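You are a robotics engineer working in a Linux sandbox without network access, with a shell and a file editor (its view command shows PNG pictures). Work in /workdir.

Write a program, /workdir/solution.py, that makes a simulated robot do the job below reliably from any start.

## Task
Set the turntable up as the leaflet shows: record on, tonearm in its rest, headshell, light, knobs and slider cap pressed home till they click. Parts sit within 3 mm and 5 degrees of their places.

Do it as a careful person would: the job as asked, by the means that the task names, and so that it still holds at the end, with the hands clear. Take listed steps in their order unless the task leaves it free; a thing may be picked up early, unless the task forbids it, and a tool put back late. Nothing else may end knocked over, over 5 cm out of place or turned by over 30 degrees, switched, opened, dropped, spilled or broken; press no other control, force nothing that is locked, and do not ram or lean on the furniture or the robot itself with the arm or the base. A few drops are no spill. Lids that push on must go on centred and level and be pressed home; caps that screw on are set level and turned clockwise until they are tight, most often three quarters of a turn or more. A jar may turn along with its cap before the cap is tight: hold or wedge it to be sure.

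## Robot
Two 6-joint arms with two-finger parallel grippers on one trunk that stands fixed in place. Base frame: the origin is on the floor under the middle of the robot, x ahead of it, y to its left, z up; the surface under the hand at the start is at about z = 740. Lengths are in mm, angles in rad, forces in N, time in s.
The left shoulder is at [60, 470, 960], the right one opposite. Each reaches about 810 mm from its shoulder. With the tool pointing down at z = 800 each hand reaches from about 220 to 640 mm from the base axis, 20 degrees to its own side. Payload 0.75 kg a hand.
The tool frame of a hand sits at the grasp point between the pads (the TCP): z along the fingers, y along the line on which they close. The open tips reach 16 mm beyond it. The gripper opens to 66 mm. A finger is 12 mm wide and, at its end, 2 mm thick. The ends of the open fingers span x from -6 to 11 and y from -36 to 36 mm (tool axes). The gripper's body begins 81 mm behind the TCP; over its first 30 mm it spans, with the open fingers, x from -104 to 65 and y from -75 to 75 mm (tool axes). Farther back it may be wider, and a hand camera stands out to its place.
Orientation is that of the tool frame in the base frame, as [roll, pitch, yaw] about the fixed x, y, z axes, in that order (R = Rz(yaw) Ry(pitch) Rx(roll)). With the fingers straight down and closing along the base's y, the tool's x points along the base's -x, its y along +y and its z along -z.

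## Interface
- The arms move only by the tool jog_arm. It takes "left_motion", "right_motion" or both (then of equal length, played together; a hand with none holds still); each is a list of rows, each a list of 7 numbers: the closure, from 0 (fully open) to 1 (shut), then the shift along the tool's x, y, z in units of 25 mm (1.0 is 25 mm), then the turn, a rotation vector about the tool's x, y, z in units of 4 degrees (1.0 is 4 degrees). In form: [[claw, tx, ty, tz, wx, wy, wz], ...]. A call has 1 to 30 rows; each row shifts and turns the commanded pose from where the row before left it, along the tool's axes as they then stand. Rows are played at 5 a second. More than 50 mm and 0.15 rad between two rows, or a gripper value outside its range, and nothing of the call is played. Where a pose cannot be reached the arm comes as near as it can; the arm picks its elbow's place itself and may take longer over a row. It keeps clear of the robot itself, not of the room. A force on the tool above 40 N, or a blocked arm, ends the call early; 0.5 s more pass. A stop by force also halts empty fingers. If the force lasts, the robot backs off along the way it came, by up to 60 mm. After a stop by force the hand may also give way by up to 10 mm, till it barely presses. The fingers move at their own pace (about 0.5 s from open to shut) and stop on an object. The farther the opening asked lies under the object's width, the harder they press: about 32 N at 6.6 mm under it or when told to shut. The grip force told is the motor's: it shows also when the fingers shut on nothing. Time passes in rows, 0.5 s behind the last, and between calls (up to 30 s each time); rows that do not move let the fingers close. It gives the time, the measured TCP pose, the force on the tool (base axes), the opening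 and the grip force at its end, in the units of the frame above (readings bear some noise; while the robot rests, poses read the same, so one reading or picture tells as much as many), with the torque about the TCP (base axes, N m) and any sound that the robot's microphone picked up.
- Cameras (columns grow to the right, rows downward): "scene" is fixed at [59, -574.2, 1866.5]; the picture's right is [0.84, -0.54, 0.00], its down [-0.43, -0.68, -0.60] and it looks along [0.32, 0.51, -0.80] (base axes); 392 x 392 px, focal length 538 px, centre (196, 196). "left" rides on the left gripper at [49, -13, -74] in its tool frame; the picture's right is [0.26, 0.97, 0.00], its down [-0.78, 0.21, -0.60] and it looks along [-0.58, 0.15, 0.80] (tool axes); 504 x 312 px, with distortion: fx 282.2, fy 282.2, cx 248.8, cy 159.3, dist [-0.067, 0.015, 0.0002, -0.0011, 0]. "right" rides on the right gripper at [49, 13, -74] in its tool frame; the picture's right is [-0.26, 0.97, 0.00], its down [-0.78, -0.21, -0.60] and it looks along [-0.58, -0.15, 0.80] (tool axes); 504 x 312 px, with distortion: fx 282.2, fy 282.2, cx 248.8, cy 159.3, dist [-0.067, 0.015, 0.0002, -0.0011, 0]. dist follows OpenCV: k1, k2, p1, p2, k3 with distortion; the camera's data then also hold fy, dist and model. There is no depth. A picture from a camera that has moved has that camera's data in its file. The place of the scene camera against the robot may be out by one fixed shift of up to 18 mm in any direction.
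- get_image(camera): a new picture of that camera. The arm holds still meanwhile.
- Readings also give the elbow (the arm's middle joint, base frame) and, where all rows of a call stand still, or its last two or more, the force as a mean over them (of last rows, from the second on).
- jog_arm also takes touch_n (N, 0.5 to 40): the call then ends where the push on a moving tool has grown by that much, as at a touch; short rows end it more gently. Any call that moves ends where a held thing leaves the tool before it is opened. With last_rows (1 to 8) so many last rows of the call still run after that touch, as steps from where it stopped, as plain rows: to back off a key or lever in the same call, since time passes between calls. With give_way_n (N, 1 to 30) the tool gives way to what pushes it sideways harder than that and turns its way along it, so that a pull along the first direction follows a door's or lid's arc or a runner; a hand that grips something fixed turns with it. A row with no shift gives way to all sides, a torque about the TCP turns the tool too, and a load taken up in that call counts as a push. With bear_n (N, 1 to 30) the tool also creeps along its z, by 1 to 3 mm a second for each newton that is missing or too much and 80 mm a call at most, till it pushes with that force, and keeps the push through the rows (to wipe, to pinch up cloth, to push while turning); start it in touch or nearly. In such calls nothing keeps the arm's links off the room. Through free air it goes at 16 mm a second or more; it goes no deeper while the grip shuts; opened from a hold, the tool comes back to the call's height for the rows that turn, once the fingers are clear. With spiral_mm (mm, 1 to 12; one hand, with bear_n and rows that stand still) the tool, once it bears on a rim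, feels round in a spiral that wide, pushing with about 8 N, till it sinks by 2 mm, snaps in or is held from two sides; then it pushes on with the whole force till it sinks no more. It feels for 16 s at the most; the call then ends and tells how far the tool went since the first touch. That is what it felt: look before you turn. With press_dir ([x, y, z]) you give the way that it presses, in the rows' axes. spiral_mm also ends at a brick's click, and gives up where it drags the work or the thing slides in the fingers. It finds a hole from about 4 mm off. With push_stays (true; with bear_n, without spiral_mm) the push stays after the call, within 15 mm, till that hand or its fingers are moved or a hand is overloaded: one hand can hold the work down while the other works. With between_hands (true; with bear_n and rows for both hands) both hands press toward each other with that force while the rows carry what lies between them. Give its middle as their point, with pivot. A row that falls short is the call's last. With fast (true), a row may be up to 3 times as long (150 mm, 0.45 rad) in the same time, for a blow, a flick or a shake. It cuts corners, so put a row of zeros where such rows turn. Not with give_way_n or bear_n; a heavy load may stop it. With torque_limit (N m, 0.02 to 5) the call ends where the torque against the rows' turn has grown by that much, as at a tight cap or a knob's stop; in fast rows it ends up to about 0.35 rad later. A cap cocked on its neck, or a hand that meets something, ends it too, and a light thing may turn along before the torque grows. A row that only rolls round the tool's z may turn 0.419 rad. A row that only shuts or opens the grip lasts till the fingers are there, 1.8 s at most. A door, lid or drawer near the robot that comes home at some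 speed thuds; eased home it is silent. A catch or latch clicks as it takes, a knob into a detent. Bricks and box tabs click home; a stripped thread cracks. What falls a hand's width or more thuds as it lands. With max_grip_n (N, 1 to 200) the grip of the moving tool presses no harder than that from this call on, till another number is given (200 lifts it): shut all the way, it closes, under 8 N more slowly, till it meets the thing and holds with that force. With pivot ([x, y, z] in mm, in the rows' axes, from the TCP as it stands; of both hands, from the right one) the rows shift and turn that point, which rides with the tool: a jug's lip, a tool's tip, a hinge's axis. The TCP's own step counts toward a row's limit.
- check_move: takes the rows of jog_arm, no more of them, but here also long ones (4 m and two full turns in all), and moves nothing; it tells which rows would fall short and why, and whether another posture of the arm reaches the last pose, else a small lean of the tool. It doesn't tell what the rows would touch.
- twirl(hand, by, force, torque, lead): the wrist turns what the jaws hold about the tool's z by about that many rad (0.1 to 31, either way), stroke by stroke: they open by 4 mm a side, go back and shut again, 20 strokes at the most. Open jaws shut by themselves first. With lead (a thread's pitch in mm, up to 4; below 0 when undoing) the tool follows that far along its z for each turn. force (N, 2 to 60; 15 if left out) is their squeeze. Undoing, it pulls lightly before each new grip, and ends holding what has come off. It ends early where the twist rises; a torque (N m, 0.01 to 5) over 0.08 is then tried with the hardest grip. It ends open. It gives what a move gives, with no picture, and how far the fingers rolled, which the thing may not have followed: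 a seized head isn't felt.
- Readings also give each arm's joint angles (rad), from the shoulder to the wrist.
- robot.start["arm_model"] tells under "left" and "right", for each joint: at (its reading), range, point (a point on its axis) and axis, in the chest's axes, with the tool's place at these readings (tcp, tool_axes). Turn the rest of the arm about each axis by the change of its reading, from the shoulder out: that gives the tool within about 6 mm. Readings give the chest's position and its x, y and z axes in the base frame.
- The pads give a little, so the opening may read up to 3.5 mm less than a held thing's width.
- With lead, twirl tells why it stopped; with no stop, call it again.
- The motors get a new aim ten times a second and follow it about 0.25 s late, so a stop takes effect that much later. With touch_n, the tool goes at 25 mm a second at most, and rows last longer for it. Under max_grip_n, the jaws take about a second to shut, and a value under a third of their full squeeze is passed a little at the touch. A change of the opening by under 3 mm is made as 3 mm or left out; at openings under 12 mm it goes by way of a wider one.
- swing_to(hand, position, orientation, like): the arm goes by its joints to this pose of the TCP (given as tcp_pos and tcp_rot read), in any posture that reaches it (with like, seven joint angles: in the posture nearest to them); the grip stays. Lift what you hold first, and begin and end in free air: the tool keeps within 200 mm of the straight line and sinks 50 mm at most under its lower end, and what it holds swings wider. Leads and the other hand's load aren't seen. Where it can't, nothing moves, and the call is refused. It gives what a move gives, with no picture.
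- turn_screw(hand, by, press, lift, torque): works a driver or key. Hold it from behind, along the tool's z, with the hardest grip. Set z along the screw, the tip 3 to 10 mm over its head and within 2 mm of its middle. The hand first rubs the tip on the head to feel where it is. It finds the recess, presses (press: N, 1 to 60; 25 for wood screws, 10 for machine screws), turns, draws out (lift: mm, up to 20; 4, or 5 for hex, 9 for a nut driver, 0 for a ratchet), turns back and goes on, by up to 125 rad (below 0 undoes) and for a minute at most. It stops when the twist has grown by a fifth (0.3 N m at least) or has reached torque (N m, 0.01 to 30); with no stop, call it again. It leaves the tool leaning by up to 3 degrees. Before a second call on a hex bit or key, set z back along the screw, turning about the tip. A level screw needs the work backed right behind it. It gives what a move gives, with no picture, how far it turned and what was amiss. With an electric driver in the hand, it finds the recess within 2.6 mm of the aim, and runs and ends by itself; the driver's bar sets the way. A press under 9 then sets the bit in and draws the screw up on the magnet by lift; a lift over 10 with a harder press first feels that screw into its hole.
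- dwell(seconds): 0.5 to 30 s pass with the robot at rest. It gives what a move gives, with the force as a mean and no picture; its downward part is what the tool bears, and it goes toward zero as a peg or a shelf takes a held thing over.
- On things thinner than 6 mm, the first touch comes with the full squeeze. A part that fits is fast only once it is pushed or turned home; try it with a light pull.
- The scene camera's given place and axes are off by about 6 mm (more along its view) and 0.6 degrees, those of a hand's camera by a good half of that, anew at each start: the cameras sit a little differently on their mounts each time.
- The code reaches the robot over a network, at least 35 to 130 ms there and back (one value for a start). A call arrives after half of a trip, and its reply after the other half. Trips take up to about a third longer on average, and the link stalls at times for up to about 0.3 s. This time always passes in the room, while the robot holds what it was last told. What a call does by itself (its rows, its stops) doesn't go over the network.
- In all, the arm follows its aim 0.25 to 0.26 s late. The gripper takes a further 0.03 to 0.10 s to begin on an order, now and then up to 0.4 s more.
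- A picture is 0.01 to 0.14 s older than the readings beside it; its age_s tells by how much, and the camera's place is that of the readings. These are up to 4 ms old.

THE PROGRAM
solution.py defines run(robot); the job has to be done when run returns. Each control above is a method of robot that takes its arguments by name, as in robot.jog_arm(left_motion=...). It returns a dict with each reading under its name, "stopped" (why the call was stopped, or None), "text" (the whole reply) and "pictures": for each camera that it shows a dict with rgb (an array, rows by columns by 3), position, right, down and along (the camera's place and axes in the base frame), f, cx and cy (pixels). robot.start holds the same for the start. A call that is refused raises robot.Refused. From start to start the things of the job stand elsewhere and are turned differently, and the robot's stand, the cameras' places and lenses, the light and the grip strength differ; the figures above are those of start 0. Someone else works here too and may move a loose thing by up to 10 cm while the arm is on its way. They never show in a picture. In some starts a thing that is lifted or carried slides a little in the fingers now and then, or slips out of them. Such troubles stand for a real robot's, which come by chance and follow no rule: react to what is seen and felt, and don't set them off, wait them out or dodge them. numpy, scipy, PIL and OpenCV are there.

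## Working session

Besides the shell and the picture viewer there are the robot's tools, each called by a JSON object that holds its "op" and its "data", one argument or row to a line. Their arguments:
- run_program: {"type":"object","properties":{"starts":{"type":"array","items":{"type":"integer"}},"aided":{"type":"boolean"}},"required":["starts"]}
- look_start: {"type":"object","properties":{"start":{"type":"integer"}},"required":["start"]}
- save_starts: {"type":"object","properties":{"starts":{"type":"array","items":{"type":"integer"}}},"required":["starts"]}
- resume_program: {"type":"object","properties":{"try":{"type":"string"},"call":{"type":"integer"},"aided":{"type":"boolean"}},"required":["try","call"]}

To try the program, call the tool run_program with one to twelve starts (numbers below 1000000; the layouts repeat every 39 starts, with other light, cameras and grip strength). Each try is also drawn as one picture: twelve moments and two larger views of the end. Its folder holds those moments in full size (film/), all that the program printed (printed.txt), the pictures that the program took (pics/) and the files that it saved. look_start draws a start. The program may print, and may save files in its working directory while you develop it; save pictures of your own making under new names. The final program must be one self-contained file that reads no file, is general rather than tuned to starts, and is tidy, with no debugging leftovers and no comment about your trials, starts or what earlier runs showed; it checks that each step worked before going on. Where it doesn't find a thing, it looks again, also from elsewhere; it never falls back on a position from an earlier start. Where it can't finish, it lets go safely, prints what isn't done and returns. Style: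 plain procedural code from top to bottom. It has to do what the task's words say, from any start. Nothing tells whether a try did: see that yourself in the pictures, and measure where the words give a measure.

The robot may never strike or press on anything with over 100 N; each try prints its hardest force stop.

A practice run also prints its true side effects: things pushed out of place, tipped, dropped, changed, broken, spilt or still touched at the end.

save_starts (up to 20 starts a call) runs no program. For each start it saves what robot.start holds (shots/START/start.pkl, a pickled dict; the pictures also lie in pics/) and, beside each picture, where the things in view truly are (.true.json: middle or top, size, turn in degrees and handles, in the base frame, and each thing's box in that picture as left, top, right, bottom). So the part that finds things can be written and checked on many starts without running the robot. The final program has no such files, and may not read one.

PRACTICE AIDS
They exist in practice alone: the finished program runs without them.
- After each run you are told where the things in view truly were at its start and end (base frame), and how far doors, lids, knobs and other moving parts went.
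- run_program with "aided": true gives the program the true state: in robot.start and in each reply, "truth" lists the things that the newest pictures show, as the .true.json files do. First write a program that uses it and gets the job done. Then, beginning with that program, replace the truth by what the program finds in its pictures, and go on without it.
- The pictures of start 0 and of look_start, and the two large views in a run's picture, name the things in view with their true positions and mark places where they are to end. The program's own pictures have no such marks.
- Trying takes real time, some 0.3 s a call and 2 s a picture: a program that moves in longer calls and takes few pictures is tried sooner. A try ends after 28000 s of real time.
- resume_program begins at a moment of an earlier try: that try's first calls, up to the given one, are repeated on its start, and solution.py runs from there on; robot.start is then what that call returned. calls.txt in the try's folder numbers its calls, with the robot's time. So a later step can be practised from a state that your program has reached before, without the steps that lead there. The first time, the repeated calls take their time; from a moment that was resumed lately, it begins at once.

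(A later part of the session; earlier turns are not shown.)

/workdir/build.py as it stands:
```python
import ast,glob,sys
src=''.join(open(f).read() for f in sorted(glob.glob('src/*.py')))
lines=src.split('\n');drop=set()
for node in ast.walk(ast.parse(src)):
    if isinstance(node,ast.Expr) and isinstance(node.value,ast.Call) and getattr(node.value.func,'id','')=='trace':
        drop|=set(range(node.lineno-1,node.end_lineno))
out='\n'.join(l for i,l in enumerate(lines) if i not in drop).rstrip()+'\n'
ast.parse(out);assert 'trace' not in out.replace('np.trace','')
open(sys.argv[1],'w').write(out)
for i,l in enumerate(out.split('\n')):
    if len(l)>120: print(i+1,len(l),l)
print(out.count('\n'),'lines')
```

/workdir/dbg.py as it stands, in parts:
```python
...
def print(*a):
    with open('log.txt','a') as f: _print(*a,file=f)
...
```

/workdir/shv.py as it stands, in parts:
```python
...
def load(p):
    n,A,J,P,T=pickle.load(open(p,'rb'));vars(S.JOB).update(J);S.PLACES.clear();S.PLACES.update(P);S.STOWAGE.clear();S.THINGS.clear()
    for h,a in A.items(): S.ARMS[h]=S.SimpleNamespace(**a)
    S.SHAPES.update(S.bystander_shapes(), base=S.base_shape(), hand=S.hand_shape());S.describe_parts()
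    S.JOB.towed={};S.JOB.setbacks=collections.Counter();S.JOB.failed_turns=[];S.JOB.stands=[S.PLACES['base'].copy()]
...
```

```bash
cd /workdir && cat dbg.py | head -120; python - <<'E'
import pickle,numpy as np
np.set_printoptions(precision=1,suppress=True,linewidth=200)
L=pickle.load(open('runs/068_start221/log.pkl','rb'))
for x in L: print(type(x), len(x) if hasattr(x,'__len__') else x)
E
```

```text
# ================= development aids
import pickle, time
QUIET=[0];LAST=[];STOP=[];LOG=[];TRUTH={}
_print=print
def print(*a):
    with open('log.txt','a') as f: _print(*a,file=f)
np.set_printoptions(precision=2,suppress=True,linewidth=200)
def fmt(x):
    if isinstance(x,np.ndarray): return '['+' '.join('%.1f'%(v*(57.3 if len(x)==6 and i>2 and fmt.rad else 1)) for i,v in enumerate(x))+']'
    return '%.1f'%x if isinstance(x,float) else str(x)
def trace(tag,view=None,found=None,**k):
    head='%4d %4.0f '%(JOB.robot.n,JOB.reply['clock'])
    if tag=='part':
        if LAST: true_off(LAST[-1])
        if JOB.part: LAST.append(JOB.part);snap(JOB.part)
        if STOP and JOB.part==STOP[0]: raise SystemExit
        return
    if tag=='crash' and not isinstance(k['why'],Setback):
        import traceback;print('CRASH',traceback.format_exc())
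    if tag=='plan':
        lean=lambda T:np.degrees(np.arccos(-T[2,2]))
        print(head+'PLAN %s %.1f'%(k['name'],k['cost']-LEG_COST*len(k['legs'])),'+'.join('%s%s%.0f/%.0f(%s)'%(l.hand[0].upper(),'*'*int(l.start.askew),lean(l.start.tool),lean(l.end.tool),'cam below' if l.end.tool[2,0]<0 else 'cam above') for l in k['legs']));return
    o=[]
    if QUIET[0] and found is not None and tag!='base': return
    for a,b in k.items(): fmt.rad=a in('miss','change');o.append(a+' '+fmt(b))
    if found is not None: o.insert(0,'v%d support %.2f count %d surprise %.1f'%(view['i'],found['support'],found['count'],found.get('surprise',0)));view.setdefault('fits',[]).append((tag,found))
    print(head+tag,*o)
def snap(label):
    n=JOB.robot.n;print('SNAP',n,label)
    pickle.dump((n,{h:dict(vars(a)) for h,a in ARMS.items()},{k:v for k,v in vars(JOB).items() if k not in('robot','reply')},PLACES,TRUTH),open('snap%d.pkl'%n,'wb'))
def restore(robot,path):
    n,A,J,P,T=pickle.load(open(path,'rb'));robot.n=n;JOB.robot=robot;vars(JOB).update(J);PLACES.update(P);TRUTH.update(T)
    for h,a in A.items(): ARMS[h]=SimpleNamespace(**{'aim_is_sure':True,**a})
    SHAPES['base']=base_shape();SHAPES['hand']=hand_shape();JOB.false_alarms=0;JOB.weight_in_doubt=getattr(JOB,"weight_in_doubt",False);SHAPES.update(bystander_shapes());describe_parts();take_readings(robot.start)
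class Spy:
    def __init__(s,r): s.r=r;s.start=r.start;s.Refused=r.Refused;s.n=0;s.note(r.start)
    def note(s,r):
        T=r.get('truth') or [];B=next((t for t in T if t['name']=='turntable base'),TRUTH.get('turntable base'))
        for t in T:
            old=TRUTH.get(t['name']);mine=[k for k,v in NAMES.items() if v==t['name']]
            if B: t['rel']=rz(-B['yaw'])@np.subtract(t['centre'],B['centre'])
            if old and not (t['name']==NAMES.get(getattr(JOB,'part',None)) and JOB.part in JOB.handled) and not TOWING:
                d=np.subtract(t['centre'],old['centre'])
                if norm(d)>3.5 and not (mine and mine[0] in JOB.seated and 'rel' in old and norm(t['rel']-old['rel'])<3.5): print('     MOVED',s.n,t['name'],d,'turn %.0f'%wrap(t['yaw']-old['yaw']),'tilt',t['tilt'])
            TRUTH[t['name']]=t
    def __getattr__(s,name):
        def f(**k):
            r=getattr(s.r,name)(**k);s.note(r);s.n+=1
            if name=='check_move': return r
            extra=[l for l in r['text'].split('\n') if not l.startswith(('clock','left','right','chest','truth')) and name!='get_image']
            extra=[l for l in extra if 'since the first touch' not in l and 'stops so far' not in l]
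            if extra or r['stopped']: print('     call',s.n,name,*[e[:150] for e in extra or [r['stopped']]],r.get('heard',''))
            LOG.append(('call',dict(n=s.n,name=name,args=k,r={a:b for a,b in r.items() if a not in('pictures','text')})))
            return r
        return f
_mv=make_view
def make_view(hand,picture):
    v=_mv(hand,picture);v['n']=JOB.robot.n;v['i']=sum(t=='view' for t,_ in LOG);v['truth']=dict(TRUTH);v['places']=dict(PLACES);v['cam']=camera_pose(hand)
    for t,o in LOG:
        if t=='view' and 'live' in o and o['i']<v['i']-1: o.pop('live').pop('slopes',None)
    LOG.append(('view',dict({a:b for a,b in v.items() if a!='image'},fits=v.setdefault('fits',[]),live=v)));return v
def save():
    for t,v in LOG:
        if t=='view':
            v.pop('live',None)
    import resource;print('RSS',resource.getrusage(0).ru_maxrss//1000,'CPU %.0f'%time.process_time())
    pickle.dump((LOG,{h:dict(vars(a)) for h,a in ARMS.items()},JOB.sightings,JOB.stands),open('log.pkl','wb'))
NAMES={'hub':'spindle hub','platter':'platter','slipmat':'slipmat','adapter':'single adapter','record':'vinyl record','tonearm':'tonearm','counterweight':'counterweight','headshell':'headshell','red knob':'red knob','yellow knob':'yellow knob','blue knob':'blue knob','cap':'slider cap','light':'target light','rack':'record rack','tray':'parts block','leaflet':'leaflet','base':'turntable base'}
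def true_pose(name,t):
    y=t['yaw'];c=np.array(t['centre']);R=rz(y)
    if name in('base','rack','tray','leaflet'): return pose(R,[c[0],c[1],TABLE])
    if name=='platter': R=rz(y+30)
    if t['tilt']>45:
        if name in('slipmat','record','counterweight'): R=rz(y)@rx(90)
        if name=='cap': R=rz(y+90)@rx(90)@rz(90)
        if name=='light': R=rz(y+90)@rx(90)
    m=SHAPES[name]['middle']*([0,1,1] if name=='headshell' else 1)
    T=pose(R,c-R@m)
    low=apply(T,SHAPES[name]['points'])[:,2].min()
    if abs(low-TABLE)<2: T[2,3]+=TABLE-low
    return T
def true_off(name):
    if NAMES[name] not in TRUTH: return
    B=true_pose('base',TRUTH['turntable base']);t=TRUTH[NAMES[name]];m=SHAPES[name]['middle']*([0,1,1] if name=='headshell' else 1)
    print('     TRUE',name,apply(inv(B),t['centre'])-apply(PARTS[name].seat,m),'tilt',t['tilt'],'yaw %.0f'%wrap(t['yaw']-TRUTH['turntable base']['yaw']))
_run=run
def run(robot):
    robot=Spy(robot)
    try:
        R=open('/workdir/resume.txt').read().split()
        if R:
            restore(robot,'/workdir/runs/%s/snap%s.pkl'%(R[0],R[1]))
            try:
                STOP.extend(list(PARTS)[int(R[2]):][:1]);JOB.part=None;JOB.setbacks=Counter()
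                if not isinstance(JOB.towed,dict): JOB.towed={}
                assemble()
            except (Setback,SystemExit) as e: print('STOPPED',e)
            stand_clear()
        else: _run(robot)
        if TRUTH:
            robot.get_image(camera='scene');print('END')
            for name in JOB.seated: true_off(name)
    finally: save()
_ts=take_stock
def take_stock(v,*a):
    QUIET[0]=1;_ts(v,*a);QUIET[0]=0;v.pop('slopes',None)
_play=play
def play(hand,aims,rest=3,**o):
    arm=ARMS[hand];a,q=arm.aim.copy(),arm.q.copy();r=_play(hand,aims,rest)
    LOG.append(('play',dict(n=JOB.robot.n,hand=hand,a0=a,q0=q,a1=arm.aim.copy(),q1=arm.q.copy(),rows=len(aims),o=o,bias=arm.bias.copy(),force=arm.force)));return r
TOWING=[]
_tow=tow
def tow(*a):
    TOWING.append(1)
    try: _tow(*a)
    finally: TOWING.clear()

def wrap(d): return (d+180)%360-180
_tr=take_readings
<class 'list'> 3656
<class 'dict'> 2
<class 'list'> 236
<class 'list'> 12
```

```bash
cd /workdir && python - <<'E'
import pickle,numpy as np
np.set_printoptions(precision=1,suppress=True,linewidth=200)
L=pickle.load(open('runs/068_start221/log.pkl','rb'))[0]
for t,o in L:
    if t=='call' and 688<=o['n']<=695:
        r=o['r']; print(o['n'],o['name'],np.array(r['right_tcp_pos']),np.array(r['right_tcp_rot']),r['right_gripper_width'],r['right_grasp_force'], o['args'].get('position'))
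L=pickle.load(open('runs/068_start376/log.pkl','rb'))[0]
import cv2
ims=[v for t,v in L if t=='view' and v['i'] in (56,57,59,60,61,62,63,64,65)]
rows=[np.hstack([v['rgb'] for v in ims[i:i+3]]) for i in (0,3,6)]
cv2.imwrite('v/a.png',np.vstack(rows)[:,:,::-1])
for t,o in L:
    if t=='call' and 296<=o['n']<=305:
        r=o['r']; print(o['n'],o['name'],np.array(r.get('left_tcp_pos',0)),r.get('left_gripper_width'),r.get('heard'),[(t['name'],t['centre'],t['tilt']) for t in r.get('truth',[]) if t['name'] in('vinyl record','single adapter')])
E
```

```text
688 jog_arm [ 598.7 -366.9  760.7] [-3.1 -0.4  1.5] 37.6 0.0 None
689 jog_arm [ 598.8 -366.8  760.7] [-3.1 -0.4  1.5] 21.1 29.9 None
690 jog_arm [ 596.4 -367.2  780.1] [-3.1 -0.4  1.5] 21.1 29.7 NoneTraceback (most recent call last):
  File "<stdin>", line 6, in <module>
KeyError: 'right_tcp_pos'
```

View /workdir/v/a.png

```bash
cd /workdir && python - <<'E'
import pickle,numpy as np
np.set_printoptions(precision=1,suppress=True,linewidth=200)
L=pickle.load(open('runs/068_start221/log.pkl','rb'))[0]
for t,o in L:
    if t=='call' and 691<=o['n']<=695 and o['name']!='get_image':
        r=o['r']; print(o['n'],o['name'],np.array(r['right_tcp_pos']),np.array(r['right_tcp_rot']),r['right_gripper_width'],r['right_grasp_force'], o['args'].get('position'))
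L=pickle.load(open('runs/068_start376/log.pkl','rb'))[0]
import cv2
ims=[v for t,v in L if t=='view' and v['i'] in (56,57,59,60,61,62,63,64,65)]
rows=[np.hstack([v['rgb'] for v in ims[i:i+3]]) for i in (0,3,6)]
cv2.imwrite('v/a.png',np.vstack(rows)[:,:,::-1])
for t,o in L:
    if t=='call' and 296<=o['n']<=305:
        r=o['r']; print(o['n'],o['name'],np.array(r.get('left_tcp_pos',0)),r.get('left_gripper_width'),r.get('heard'),[(t['name'],t['centre'],t['tilt']) for t in r.get('truth',[]) if t['name'] in('vinyl record','single adapter')])
E
```

```text
692 swing_to [ 623.  -367.1  916.6] [ 2.9 -0.5  1.6] 21.1 29.9 [627.4609461004723, -365.5991894201018, 941.9627999364612]
693 swing_to [ 671.  -397.   872.2] [2.6 0.2 2. ] 0.0 23.9 [678.7824669062114, -396.8043622063086, 881.5917266395854]
694 jog_arm [ 670.9 -396.8  872.5] [2.6 0.2 2. ] 12.0 0.0 None
695 swing_to [ 639.2 -363.8  981. ] [ 2.9 -0.5  0.7] 12.0 0.1 [641.4471283338914, -360.53471898104806, 1009.7339550673458]
296 jog_arm [382.6  45.7 843.1] 0.7 None [('single adapter', [453.0, -10.0, 817.0], 0), ('vinyl record', [453.0, -11.0, 832.0], 6)]
297 get_image 0 None None [('single adapter', [453.0, -10.0, 817.0], 0), ('vinyl record', [453.0, -11.0, 833.0], 6)]
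298 jog_arm [383.   45.2 836.9] 0.7 None [('single adapter', [453.0, -10.0, 817.0], 0), ('vinyl record', [456.0, -16.0, 825.0], 7)]
299 jog_arm [383.7  44.5 833.6] 0.7 None [('single adapter', [453.0, -10.0, 817.0], 0), ('vinyl record', [457.0, -17.0, 825.0], 5)]
300 jog_arm [381.8  46.2 830.7] 1.0 None [('single adapter', [453.0, -10.0, 817.0], 2), ('vinyl record', [455.0, -16.0, 825.0], 2)]
301 jog_arm [382.   46.  831.2] 0.8 None [('single adapter', [453.0, -10.0, 817.0], 1), ('vinyl record', [455.0, -16.0, 825.0], 3)]
302 jog_arm [382.   45.9 832. ] 13.9 None [('single adapter', [453.0, -10.0, 817.0], 0), ('vinyl record', [455.0, -16.0, 824.0], 9)]
303 jog_arm [355.5  77.9 837.5] 13.9 None [('single adapter', [453.0, -10.0, 817.0], 0), ('vinyl record', [454.0, -14.0, 823.0], 9)]
304 get_image 0 None None [('single adapter', [453.0, -10.0, 817.0], 0), ('vinyl record', [454.0, -14.0, 823.0], 9)]
305 swing_to [354.9  77.7 838.4] 13.9 None [('single adapter', [453.0, -10.0, 817.0], 0), ('vinyl record', [454.0, -14.0, 823.0], 9)]
```

View /workdir/v/a.png

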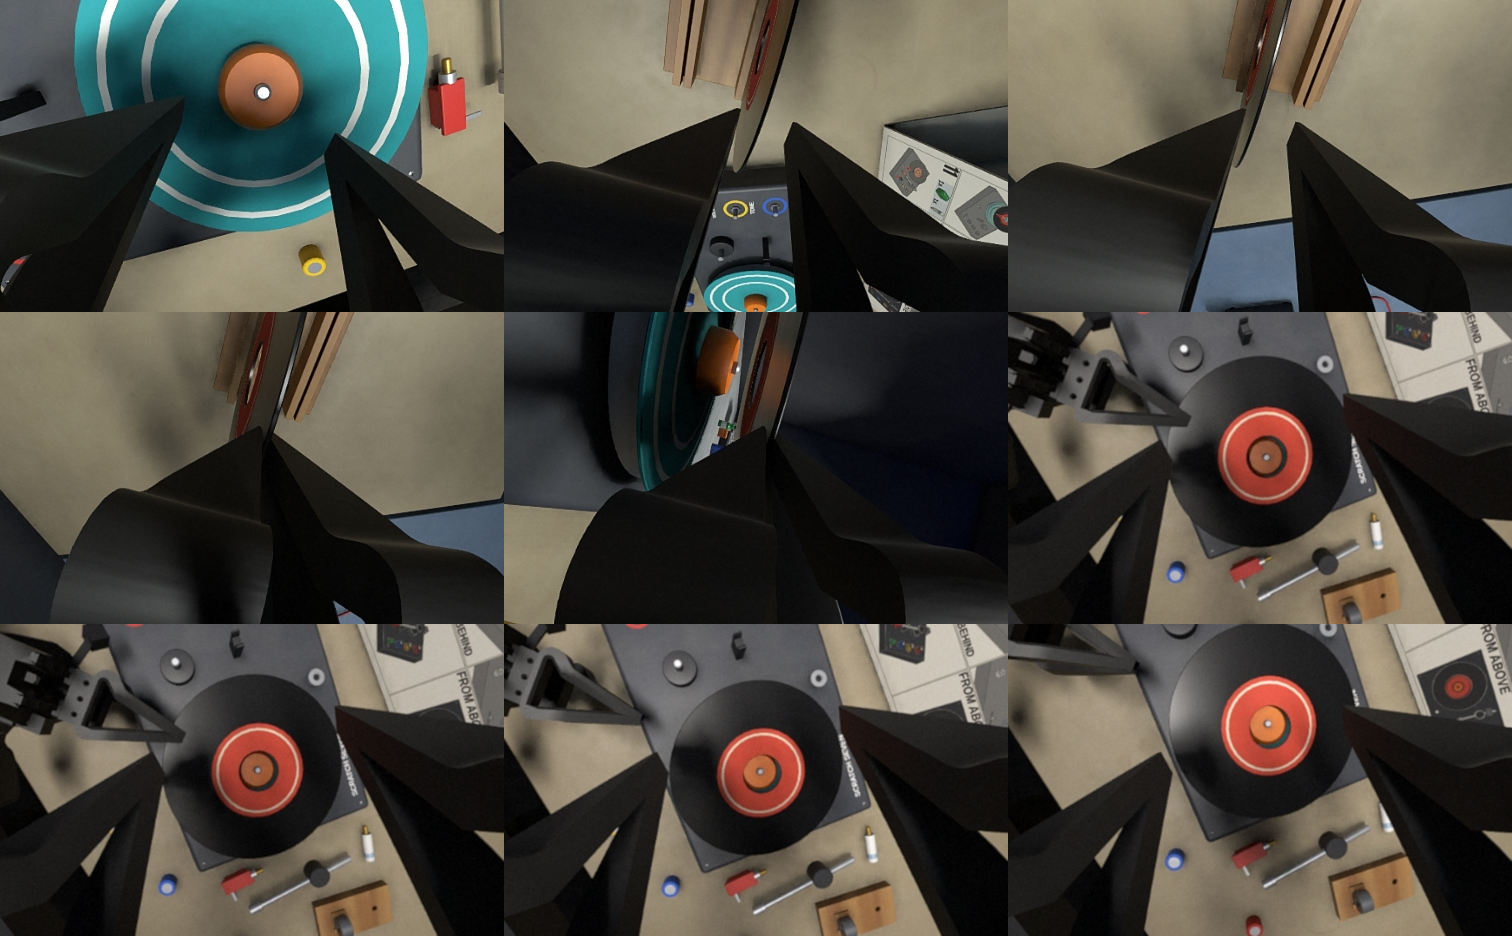

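```bash
cd /workdir && for s in 24 26 30 347 10 19 142 212 340 350; do echo "== $s"; grep -E "SETBACK|MOVED|towed|stopped" runs/068_start$s/log.txt | cut -c1-150; grep -E "record v" runs/068_start$s/log.txt | tail -1; done
```

```text
== 24
 249  408 towed thing rack wanted [-26.1 10.0 -0.0] way [-25.5 10.4 0.6] turn 20.2
     MOVED 258 record rack [-4.  0.  0.] turn -1 tilt 0
 358  591 SETBACK why Setback("the part doesn't go in")
 593  990 towed thing base wanted [-28.2 27.6 0.0] way [-24.0 16.4 0.0] turn -8.7
 747 1255 record v124 support 0.64 count 437 surprise 0.9
== 26
     MOVED 72 turntable base [29.  8.  0.] turn 1 tilt 0
 107  178 SETBACK why Missing('base')
 286  491 towed thing rack wanted [-27.1 7.0 -0.0] way [-26.7 5.7 0.0] turn 19.8
 372  647 SETBACK why Setback('there is no way to bring the counterweight to its place')
 405  712 towed thing base wanted [-38.5 -10.1 0.0] way [-21.0 -12.1 0.0] turn -7.9
 719 1216 record v121 support 0.69 count 446 surprise 1.0
== 30
     MOVED 155 vinyl record [-5.  3. -1.] turn -1 tilt 88
     MOVED 155 record rack [-7.  2.  0.] turn -1 tilt 0
     MOVED 157 vinyl record [0. 4. 0.] turn 0 tilt 88
 186  321 SETBACK why Setback('the adapter has been moved')
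 241  419 towed thing rack wanted [-27.6 8.6 0.2] way [-26.2 7.0 -2.0] turn 18.6
     MOVED 252 vinyl record [5. 0. 1.] turn 1 tilt 91
     MOVED 252 record rack [8. 1. 0.] turn 1 tilt 0
 309  528 towed thing base wanted [-28.5 28.1 0.0] way [-23.5 15.1 0.0] turn -8.9
 316  537 SETBACK why Setback('the tonearm has been moved')
 360  600 SETBACK why Setback('the counterweight has been moved')
 410  668 SETBACK why Setback('the headshell has been moved')
 466  751 SETBACK why Setback('the red knob has been moved')
 664 1059 record v116 support 0.78 count 416 surprise 1.0
== 347
 109  180 SETBACK why Setback('the fingers met something on the way to the platter')
 118  196 SETBACK why Setback('the fingers met something on the way to the platter')
 256  445 towed thing rack wanted [-27.6 4.9 -0.0] way [-26.6 2.5 0.9] turn -20.4
 340  610 SETBACK why Setback('there is no way to bring the counterweight to its place')
 380  689 towed thing base wanted [-19.9 -34.6 0.0] way [-18.5 -29.8 0.0] turn -4.0
 653 1147 towed thing base wanted [18.4 57.6 0.0] way [12.5 40.1 0.0] turn -10.7
 728 1269 SETBACK why Missing('light')
 798 1384 record v128 support 0.82 count 438 surprise 1.2
== 10
 362  617 towed thing base wanted [-28.1 27.9 0.0] way [-24.8 13.3 0.0] turn -9.6
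     MOVED 553 blue knob [ 0. 35.  1.] turn 7 tilt 0
     MOVED 554 blue knob [ 1. 16. -1.] turn -1 tilt 0
 556  920 SETBACK why Missing('blue knob')
     MOVED 614 slider cap [3. 2. 0.] turn 88 tilt 90
 705 1156 record v128 support 0.82 count 428 surprise 1.7
== 19
     call 98 jog_arm stopped in row 6 (left hand): the held thing left the tool; the commanded pose is now the measured one 
  98  155 SETBACK why Setback('the hand was stopped')
     MOVED 257 record rack [6. 2. 0.] turn 1 tilt 0
 596  984 towed thing base wanted [-28.3 -28.3 0.0] way [-21.2 -18.3 0.0] turn 8.5
 679 1146 record v121 support 0.73 count 424 surprise 1.2
== 142
 147  230 SETBACK why Missing('base')
 201  337 towed thing base wanted [40.3 -0.3 0.0] way [23.1 -1.2 0.0] turn -7.9
 736 1204 record v132 support 0.82 count 426 surprise 1.2
== 212
 626 1014 record v111 support 0.73 count 422 surprise 1.0
== 340
 579  920 SETBACK why Setback("the part doesn't go in")
 642 1043 record v116 support 0.82 count 440 surprise 1.4
== 350
 219  349 towed thing rack wanted [-27.8 3.2 0.0] way [-27.5 5.7 3.1] turn -19.6
 645 1012 record v115 support 0.81 count 406 surprise 1.2
```

```bash
cd /workdir && grep -h -E "^ *[0-9]+ +[0-9]+ (disc|in left|result|stuck|PLAN (record|slipmat) [0-9])" runs/068_start{24,26,30,10}/log.txt | grep -A6 -E "PLAN (record|slipmat)" | cut -c1-140 | head -90; cat src/30_fit.py | sed -n 1,169p
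```

```text
 149  248 PLAN slipmat 5.1 L40/84(cam above)
 163  268 PLAN slipmat 3.0 L84/84(cam below)
 175  295 disc change [-4.9 2.0 -1.6 -0.3 0.1 -0.6] off [-2.2 3.3 33.0]
 183  304 disc change [-0.4 0.2 -0.2 0.1 0.0 0.2] off [-0.6 0.4 26.6]
 190  313 stuck goal 4.0 left 8.2 miss [-0.7 -0.4 0.0 0.5 0.6 0.1]
 191  320 in left -2.0 miss [0.9 -1.3 2.0 -1.0 -0.8 0.0]
 195  326 result off [-0.9 -0.3 -1.5] tilt 0.3
 221  364 in left 0.5 miss [-0.4 -0.3 -0.5 0.2 0.2 0.2]
--
 227  374 PLAN record 32.7 L*52/84(cam above)
 227  374 PLAN record 4.4 L40/84(cam above)
 227  374 PLAN record 4.5 L40/84(cam above)
 227  374 PLAN record 5.2 L40/84(cam above)
 227  374 PLAN record 5.9 L50/84(cam above)
 249  408 PLAN record 4.4 L40/84(cam above)
 260  423 PLAN record 3.1 L82/82(cam above)
 269  435 disc change [2.6 0.2 3.4 1.0 -0.0 -0.1] off [5.0 0.8 26.1]
 272  438 disc change [0.1 -0.1 -0.2 0.1 0.0 -0.1] off [0.3 0.9 25.4]
 278  447 in left 3.1 miss [0.2 0.7 -3.1 0.3 0.3 0.1]
 282  453 result off [-0.4 -0.9 1.5] tilt 0.7
 311  493 stuck goal 10.0 left 14.6 miss [-0.9 -0.6 0.0 -0.3 0.1 0.0]
 314  503 in left 2.5 miss [-0.1 0.6 -2.5 0.2 0.0 -0.1]
--
 179  289 PLAN slipmat 4.3 L20/84(cam above)
 205  346 disc change [-1.2 -0.5 4.1 0.1 -0.0 -0.0] off [-0.3 1.0 31.6]
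 209  350 disc change [-0.2 -0.0 -0.1 0.1 0.0 0.0] off [0.5 -0.0 24.4]
 211  354 stuck goal 4.4 left 8.3 miss [-1.1 -0.4 0.0 0.3 0.4 -0.3]
 212  361 in left -2.2 miss [0.5 -1.4 2.2 -1.1 -0.8 -0.6]
 216  367 result off [-0.4 0.8 -1.1] tilt 0.2
 251  417 stuck goal 15.0 left 19.7 miss [-1.0 1.5 0.0 0.5 0.2 0.1]
--
 262  450 PLAN record 30.9 L*24/84(cam above)
 262  450 PLAN record 4.0 L30/84(cam above)
 262  450 PLAN record 4.2 L30/84(cam above)
 262  450 PLAN record 28.7 L*22/84(cam above)
 262  450 PLAN record 29.5 L*31/84(cam above)
 262  450 PLAN record 4.4 L30/84(cam above)
 262  450 PLAN record 4.9 L40/84(cam above)
 262  450 PLAN record 29.3 L*8/84(cam above)
 262  450 PLAN record 30.7 L*14/84(cam above)
 286  491 PLAN record 4.0 L30/84(cam above)
 299  509 PLAN record 3.1 L84/84(cam above)
 312  552 disc change [-21.0 -0.0 0.7 0.3 -0.0 2.3] off [-2.8 1.4 35.1]
 318  559 disc change [-0.6 -0.2 0.0 -0.2 -0.0 -0.2] off [0.3 -0.5 22.9]
 321  564 in left 2.1 miss [0.6 1.3 -2.1 -0.2 0.1 0.3]
 325  570 result off [-0.6 -1.1 0.6] tilt 0.1
 364  629 stuck goal 7.7 left 14.3 miss [-1.4 -1.2 0.0 -0.5 0.6 -0.2]
 366  638 in left 0.7 miss [0.4 0.1 -0.7 0.1 -0.3 0.1]
--
 145  243 PLAN slipmat 4.7 L30/84(cam above)
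 157  262 PLAN slipmat 3.0 L83/83(cam below)
 168  286 disc change [-2.3 1.8 -1.8 -0.2 -0.1 0.0] off [-2.6 1.8 36.3]
 172  291 disc change [-0.2 0.0 0.0 -0.0 0.0 0.1] off [0.6 -0.0 26.6]
 174  294 stuck goal 3.7 left 8.2 miss [-1.2 0.4 0.0 0.5 0.5 -0.0]
 175  301 in left -2.7 miss [1.4 -1.9 2.7 -0.8 -1.2 -0.3]
 179  308 result off [-0.9 0.2 -1.2] tilt 0.2
 211  372 in left 0.2 miss [0.4 0.1 -0.2 -0.0 -0.2 -0.1]
--
 217  381 PLAN record 31.7 L*33/84(cam below)
 217  381 PLAN record 4.2 L30/84(cam below)
 217  381 PLAN record 4.5 L30/84(cam below)
 217  381 PLAN record 30.8 L*30/84(cam below)
 217  381 PLAN record 31.5 L*32/84(cam below)
 217  381 PLAN record 4.9 L40/84(cam below)
 217  381 PLAN record 5.5 L40/84(cam below)
 217  381 PLAN record 31.0 L*13/84(cam below)
 241  419 PLAN record 4.2 L30/84(cam below)
 255  437 PLAN record 3.0 L84/84(cam below)
 263  448 disc change [0.7 -1.3 -12.6 -0.3 -0.0 0.3] off [-4.2 -8.6 38.2]
 271  458 disc change [0.1 0.5 0.3 0.1 -0.0 -0.3] off [0.1 0.5 25.4]
 274  463 in left 1.1 miss [0.0 -0.1 -1.1 0.0 0.2 -0.0]
 278  470 result off [-0.7 -1.0 1.0] tilt 0.4
 347  577 stuck goal 0 left 2.7 miss [0.8 -0.1 -0.0 0.2 -0.1 -0.1]
 348  583 in left -0.0 miss [1.5 0.7 0.0 0.4 -0.5 -0.5]
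--
 176  279 PLAN slipmat 3.2 L0/84(cam above)
 188  296 PLAN slipmat 3.2 L84/84(cam below)
 200  327 disc change [3.4 -1.2 2.4 0.1 0.0 -0.0] off [-1.0 5.0 33.1]
 207  336 disc change [-0.5 -0.3 0.1 -0.2 -0.0 -0.0] off [0.1 0.0 24.3]
 209  339 stuck goal 3.3 left 7.7 miss [-1.4 0.4 0.0 0.6 0.4 -0.0]
 210  346 in left -1.1 miss [1.0 -1.3 1.1 -0.8 -0.9 -0.2]
 214  352 result off [-0.5 0.5 -1.1] tilt 0.1
 243  394 in left 0.8 miss [0.4 -0.6 -0.8 -0.1 -0.2 0.1]
--
 249  403 PLAN record 3.9 L10/84(cam below)
 263  422 PLAN record 3.1 L84/84(cam below)
 274  450 disc change [-5.1 4.0 -1.5 2.4 -0.0 -0.4] off [-3.7 1.3 33.8]
 277  454 disc change [-0.3 0.3 0.0 0.2 0.0 -0.0] off [-0.1 -0.7 22.5]
 280  459 in left 1.9 miss [0.2 -0.2 -1.9 -0.1 0.1 0.0]
 284  465 result off [-0.4 -0.4 0.8] tilt 0.4
# ---------------------------------------------------------------- fitting shapes to pictures

def project(view, X):
    z = np.maximum(X[..., 2], 1e-3)
    x, y = X[..., 0] / z, X[..., 1] / z
    k1, k2, p1, p2, _ = view["dist"]
    r2 = np.minimum(x * x + y * y, 4)
    s = 1 + r2 * (k1 + r2 * k2)
    return np.stack([view["f"] * (x * s + 2 * p1 * x * y + p2 * (r2 + 2 * x * x)) + view["cx"],
                     view["fy"] * (y * s + p1 * (r2 + 2 * y * y) + 2 * p2 * x * y) + view["cy"]], -1)


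def rays(view, pixels):
    K = np.array([[view["f"], 0, view["cx"]], [0, view["fy"], view["cy"]], [0, 0, 1]])
    xy = cv2.undistortPoints(np.asarray(pixels, float).reshape(-1, 1, 2), K, view["dist"]).reshape(-1, 2)
    return np.c_[xy, np.ones(len(xy))]


def in_picture(view, pixels, border=2):
    h, w = view["rgb"].shape[:2]
    return ((pixels >= border) & (pixels <= [w - 1 - border, h - 1 - border])).all(-1)


def pick_pixels(image, pixels, way=cv2.INTER_LINEAR):
    maps = pixels.astype(np.float32).reshape(-1, pixels.shape[-2], 2)
    out = cv2.remap(image, maps, None, way, borderMode=cv2.BORDER_REPLICATE)
    return out.reshape(pixels.shape[:-1] + image.shape[2:])


def outline(view, form, T, blockers=(), most=700):
    """Samples of the visible outline of a shape whose pose in the camera's frame is T."""
    e = form["edges"]
    eye = inv(T)[:3, 3]
    sight = eye - e["mid"]
    a, b = (e["na"] * sight).sum(1), (e["nb"] * sight).sum(1)
    i = np.flatnonzero(np.where(e["printed"], a > 0.12 * norm(sight), a * b < 0) & (e["weight"] > 0))
    Y = apply(T, e["mid"][i])
    at = project(view, Y)
    keep = (Y[:, 2] > 15) & in_picture(view, at, 3)
    i, Y, at = i[keep], Y[keep], at[keep]
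    run = project(view, Y + e["run"][i] @ T[:3, :3].T) - at
    length = norm(run)
    gap = max(2.0, length.sum() / most)
    keep = np.diff(np.floor(np.cumsum(length) / gap), prepend=0) > 0
    keep[keep] = ~hidden(e["mid"][i[keep]], eye, form["solids"], -0.25)
    for other, T_other, margin in blockers:
        back = inv(T_other)
        keep[keep] = ~hidden(apply(back, Y[keep]), back[:3, 3], other["solids"], margin)
    i, Y, at, run = i[keep], Y[keep], at[keep], run[keep]
    normal = unit(run[:, ::-1] * [1, -1])
    inward = project(view, Y + 0.2 * unit(e["inner"][i] - e["mid"][i]) @ T[:3, :3].T) - at
    normal *= np.where((inward * normal).sum(1) > 0, -1, 1)[:, None]
    return dict(X=e["mid"][i], at=at, normal=normal, colour=e["colour"][i], piece=e["piece"][i],
                weight=e["weight"][i])


def tint(rgb):
    """Redness, yellowness and the logarithm of brightness."""
    r, g, b = np.moveaxis(np.maximum(rgb, 0), -1, 0)
    level = (r + g + b) / 3 + 25
    return np.stack([(r - g) / level, ((r + g) / 2 - b) / level, np.log(level - 15)], -1)


def edge_score(change, level, tint_change, colour):
    """How much a change of colour, from inside to outside, looks like the edge of that colour."""
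    size = norm(change)
    hint = TINTS[colour]
    gate = np.clip(hint[..., 3] - 6 * (tint_change * hint[..., :3]).sum(-1), 0.03, 1)
    return gate * size / (size + 0.2 * level + 10)


def edge_candidates(view, line, reach):
    """Offsets and scores of the edges that lie across each sample of an outline."""
    s = np.arange(-reach - 1.5, reach + 1.51, 0.5)
    along = line["normal"][:, None, ::-1] * [1, -1]
    at = line["at"][:, None] + s[:, None] * line["normal"][:, None]
    profile = sum(pick_pixels(view["image"], at + k * along, cv2.INTER_CUBIC) for k in (-1, 0, 1)) / 3
    change = (profile[:, 3:-1] + profile[:, 4:] - profile[:, 1:-3] - profile[:, :-4]) * 0.6
    tints = tint(profile)
    score = edge_score(change, norm(profile[:, 2:-2]), tints[:, 4:] - tints[:, :-4], line["colour"][:, None])
    size = norm(change)
    before, here, after = size[:, :-2], size[:, 1:-1], size[:, 2:]
    peak = (here >= before) & (here > after)
    offset = s[3:-3] + 0.25 * (before - after) / np.minimum(before - 2 * here + after, -1e-6) * peak
    return offset, score[:, 1:-1] * peak


def pixel_motion(view, T, X):
    """How the pictures of points move with a small step of their shape."""
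    at = project(view, apply(T, X))
    ways = [np.broadcast_to(a, X.shape) for a in EYE] + [np.cross(a, X) for a in EYE]
    return np.stack([(project(view, apply(T, X + 1e-3 * way)) - at) * 1e3 for way in ways], -1)


def slopes_of(view):
    """A picture's colour slopes and brightness. They are bulky, so they are kept for one picture only."""
    if JOB.sloped_view is not view:
        soft = cv2.GaussianBlur(view["image"], (0, 0), 1.1)
        both = np.dstack([soft, tint(soft)])
        JOB.sloped_view, JOB.slopes = view, (3 * np.gradient(both, axis=1), 3 * np.gradient(both, axis=0), norm(soft))
    return JOB.slopes


def search(view, form, T, spread, blockers=(), tries=2500, keep=1):
    """The best poses near T, drawn at random with the given spread and narrowed down."""
    line = outline(view, form, T, blockers, most=160)
    if len(line["X"]) < 12:
        return [T]
    dx, dy, level = slopes_of(view)
    motion = pixel_motion(view, T, line["X"]) @ spread
    nx, ny = line["normal"].T[:, None, :, None].astype(np.float32)

    def rate(z):
        at = np.rint(line["at"] + np.einsum("nij,kj->kni", motion, z)).astype(int)
        seen = in_picture(view, at)
        u, v = np.moveaxis(at * seen[..., None], -1, 0)
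        change = dx[v, u] * nx + dy[v, u] * ny
        score = edge_score(change[..., :3], level[v, u], change[..., 3:], line["colour"])
        return np.where(seen, score, 0.1) @ line["weight"] / line["weight"].sum() - 0.004 * (z * z).sum(1)

    rng = np.random.default_rng(0)
    z = rng.normal(size=(tries, spread.shape[1]))
    score = np.concatenate([rate(part) for part in np.array_split(z, tries // 400 + 1)])
    best = np.argsort(-score)[:12]
    z, score = z[best], score[best]
    for size in (0.4, 0.25, 0.15, 0.1, 0.05):
        trial = z[:, None] + size * rng.normal(size=(len(z), 30, z.shape[1]))
        trial[:, 0] = z
        rating = rate(trial.reshape(-1, z.shape[1])).reshape(len(z), -1)
        z, score = trial[np.arange(len(z)), rating.argmax(1)], rating.max(1)
    found = []
    for k in np.argsort(-score):
        if all(norm(motion @ (z[k] - other)).mean() > 3 for other in found):
            found.append(z[k])
    return [T @ step_pose(spread @ x) for x in found[:keep]]


def refine(view, form, T, prior, spread, blockers=(), widths=(2.5, 1.2, 0.7)):
    """Draws the shape's outline onto the picture's edges. Steps from the prior pose are spread @ z."""
    z = np.linalg.lstsq(spread, step_of(inv(prior) @ T), rcond=None)[0]
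    result = dict(T=T, support=0.0, count=0, evidence=0.0, information=np.zeros((6, 6)))
    for width in widths:
        T = prior @ step_pose(spread @ z)
        line = outline(view, form, T, blockers)
        if len(line["X"]) < 10:
            return dict(result, support=0.0, evidence=0.0)
        offset, score = edge_candidates(view, line, np.ceil(2.5 * width))
        J = np.einsum("ni,nij->nj", line["normal"], pixel_motion(view, T, line["X"]))
        A, z0, rows = J @ spread, z, np.arange(len(J))
        for w in (width, width, 0.8 * width, 0.7 * width, 0.7 * width):
            miss = offset - (A @ (z - z0))[:, None]
            likely = score ** 2 * np.exp(-0.5 * (miss / w) ** 2)
            best = likely.argmax(1)
            weight = line["weight"] * likely[rows, best] / (likely[rows, best] + 0.06) / (EDGE_NOISE * max(w, 0.6)) ** 2
            z = z + np.linalg.solve((A.T * weight) @ A + np.eye(len(z)), (A.T * weight) @ miss[rows, best] - z)
        hit = (score * (np.abs(offset - (A @ (z - z0))[:, None]) < 1.0)).max(1)
        good = np.clip((hit - 0.1) / 0.2, 0, 1)
        result = dict(T=prior @ step_pose(spread @ z), support=good @ line["weight"] / line["weight"].sum(),
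                      count=len(J), evidence=(good - 0.4) @ line["weight"], information=(J.T * weight) @ J,
                      surprise=norm(z))
    return result


def fit(view, form, T, spread, blockers=(), tries=2500, keep=2):
    """The pose of a shape in the camera's frame, from a guess T that is known to within the spread."""
    starts = search(view, form, T, spread, blockers, tries, keep)
    return max((refine(view, form, start, T, spread, blockers) for start in starts), key=lambda r: r["evidence"])
```

```bash
cd /workdir && python build.py new.py >/dev/null; sed -n 1,106p src/00_head.py; grep -n "bare_table" src/*.py; python - <<'E'
import pickle,glob,numpy as np
np.set_printoptions(precision=0,suppress=True,linewidth=200)
for s in (221,24,30,10):
    f=sorted(glob.glob(f'runs/068_start{s}/snap*.pkl'))[0]
    n,A,J,P,T=pickle.load(open(f,'rb'))
    b=J['bare_table'];print(s,b.min(0),b.max(0),len(b))
E
```

```text
"""Sets the turntable up as its leaflet shows, with two arms and their hand cameras."""
from collections import Counter
from contextlib import suppress
from itertools import islice, product
from types import SimpleNamespace

import cv2
import numpy as np
from numpy.linalg import inv
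from scipy.spatial import ConvexHull
from scipy.spatial.transform import Rotation

EYE = np.eye(3)
UP = EYE[2]
TABLE = 740.0

# The arms: waist, shoulder, elbow, forearm, wrist and roll.
SHOULDERS = {"left": np.array([60.0, 470, 960]), "right": np.array([60.0, -470, 960])}
JOINT_SIGNS = {"left": np.array([-1, 1, 1, -1, 1, -1]), "right": np.ones(6)}
JOINT_AXES = np.array([2, 1, 1, 2, 1, 2])
LINKS = [(offset, ((axis + 1) % 3, (axis + 2) % 3)) for axis, offset in
         zip(JOINT_AXES, [(0, 0, 0), (0, 0, 0), (59.55, 0, 300), (0, 0, 300), (0, 0, 0), (0, 0, 0)])]
HAND_LENGTH = 199.8
FULL_OPENING = 66.0
EMPTY_WIDTH = 0.25
PAD_GIVE = 1.5
TIP = np.array([2.9, 0, 16])
STANDOFF = 42.0
SIGHT_SLANT = -28
VIEW_AIM = np.array([0, -0.18, 0.984])
FOREARM_RADIUS = 42.0
TRUNK_FRONT, STAND_FRONT, STAND_TOP = 90.0, 182.0, 840.0
OTHER = {"left": "right", "right": "left"}
ELBOW_CROOK, LEAST_BEND = np.arctan2(59.55, 300), 0.15
MASSES = [(1, 0.8, (10, 0, 210)), (2, 0.32, (0, 0, 110)), (3, 0.41, (0, 0, -45)), (4, 0.115, (0, 0, 42)),
          (5, 0.85, (-17, 0, 112))]
COMPLIANCE = np.array([12.5, 4.4, 4.3, 18, 14, 18]) / 1e6
SAG = np.array([0, 2.6, 2.2, 9, 7, 0]) / 1000
FRICTION = np.array([4, 12.5, 7.5, 2.5, 2.5, 4]) / 1000
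ROW_UNITS = np.repeat([25, np.radians(4)], 3)

# How far off the mount, the six links and the camera may be: three shifts and three turns each.
ERROR_SPREADS = np.repeat([[3, 0.005]] + 6 * [[0.7, 0.002]] + [[3, 0.004]], 3, axis=1)
ERROR_SPREADS[range(1, 7), 3 + JOINT_AXES] = [0.02, 0.01, 0.01, 0.045, 0.045, 0.045]

# For each colour, how redness, yellowness and brightness drop at its outer edge, and how much any edge counts.
COLOURS = ["any", "dark", "light", "steel", "red", "yellow", "blue", "green", "gold", "orange", "teal", "wood"]
TINTS = np.array([[0, 0, 0, 1], [0, 0, -0.6, 0.2], [0, 0, 0.6, 0.2], [-0.3, -1, 0, 0.55], [1, 0, 0, 0.1],
                  [0, 1, 0, 0.1], [-0.3, -1, 0, 0.1], [-1, 0, 0, 0.1], [0.3, 1, 0, 0.15], [1, 0.4, 0, 0.1],
                  [-1, -0.5, 0, 0.1], [1, 0.6, 0, 0.3]], np.float32)
EDGE_NOISE = 1.5
LEAST_SUPPORT = {"rack": 0.48, "light": 0.58, "leaflet": 0.86}

# The ranges of hue, saturation and brightness of the things' colours, with the table at TABLE_TINT.
TABLE_TINT = np.array([1, 0.913, 0.733])
TABLE_PAINT = ((33, 0.17, 0.45), (50, 0.38, 2))
PAINTS = [("red", (-20, 0.35, 0.25), (14, 1, 9)), ("red", (-25, 0.14, 0.25), (20, 1, 9)),
          ("blue", (205, 0.3, 0.25), (245, 1, 9)), ("blue", (200, 0.1, 0.25), (265, 1, 9)),
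          ("orange", (14, 0.5, 0.3), (27, 1, 9)), ("wood", (25, 0.38, 0.3), (35, 0.75, 9)),
          ("yellow", (35, 0.42, 0.3), (62, 1, 9)), ("green", (95, 0.3, 0.25), (157, 1, 9)),
          ("teal", (150, 0.3, 0.08), (200, 1, 9)), ("grey", (-30, 0, 0.2), (330, 0.15, 9)),
          ("white", (-30, 0, 0.9), (330, 0.13, 9)), ("white", (-30, 0, 0.5), (330, 0.16, 9)),
          ("odd", (-30, 0, 0.25), (330, 0.2, 9))]

# The turntable's base, in its own frame: x toward the controls, y toward the back.
DECK, FOOT_SPREAD = 45.5, 126.0
POST, PIVOT, REST, SOCKET, TAB = (-64, 12), (58, 50), (58, -12), (4, -84), (126, -80)
KNOB_SPOTS = {"red": (126, 72), "yellow": (126, 22), "blue": (126, -28)}
BARE_POSTS = {"light": (SOCKET, 17.9), "tonearm": (PIVOT, 34),
              **{colour + " knob": (spot, 5.9) for colour, spot in KNOB_SPOTS.items()}}
BRACE_SPOTS = np.array([(20, 92, DECK), (100, 97, DECK), (95, -98, DECK), (25, -55, DECK), (-20, -92, DECK),
                        (-54, 12, DECK + 39)])
DISCS = ("slipmat", "record")
RECORD_BERTH = 4.0
PERCHES = {"base", "tray", "rack", *DISCS}
ALL_TILTS, UPRIGHT_TILTS = np.arange(-180, 180, 7.5), np.arange(-67.5, 68, 7.5)
STANCE_KEYS = ("cost", "tool", "pose", "hold", "back", "away", "askew", "opening")
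LEG_COST = 5.0
AWKWARD_COST = 30.0
STAGING_AIMS = [(300, 0), (330, 130), (330, -130), (360, 260), (360, -260), (450, 240), (450, -240)]

# Spots on the table to look at, ways to look at them (distance and sight line),
# and views of the base (spot, distance, and side, tilt and spin of the tool).
SURVEY = [(x, side * y) for side in (1, -1)
          for x, y in ((470, 40), (300, 100), (300, 330), (470, 460), (640, 350), (470, 240), (640, 120))]
OUTLOOKS = [(340, (0, 0, -1)), (350, (0.6, 0, -1)), (400, (-0.3, 0, -1)), (270, (0.3, 0, -1))]
TOUR = [((90, 0), 330, 0, 10, 0), ((60, 0), 310, 50, 15, 0), ((60, 0), 310, -50, 15, 0), ((70, 20), 300, 0, 20, 90),
        ((70, -20), 300, 0, 30, 180), ((40, 0), 290, 45, 30, 180), ((40, 0), 290, -45, 30, -90)]

JOB = SimpleNamespace()
ARMS = {}
PLACES = {}
SHAPES = {}
STOWAGE = []
PARTS = {}
THINGS = []


class Setback(Exception):
    """A step that didn't work and may be tried again."""


class Missing(Setback):
    """The named thing isn't where it was noted."""


src/50_move.py:157:    JOB.evidence, JOB.bare_table, JOB.table_colour = {}, np.zeros((0, 2)), 140 * TABLE_TINT
src/65_find.py:148:    JOB.bare_table = np.vstack([JOB.bare_table, grid[in_picture(view, pixels) & (pick_pixels(bare, pixels) > 250), :2]])
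src/70_plan.py:84:    edges = ConvexHull(JOB.bare_table).equations
221 [ 320. -570.] [890. 590.] 28416
24 [ 270. -600.] [890. 560.] 34986
30 [ 300. -600.] [890. 560.] 26989
10 [ 270. -520.] [890. 590.] 42136
```

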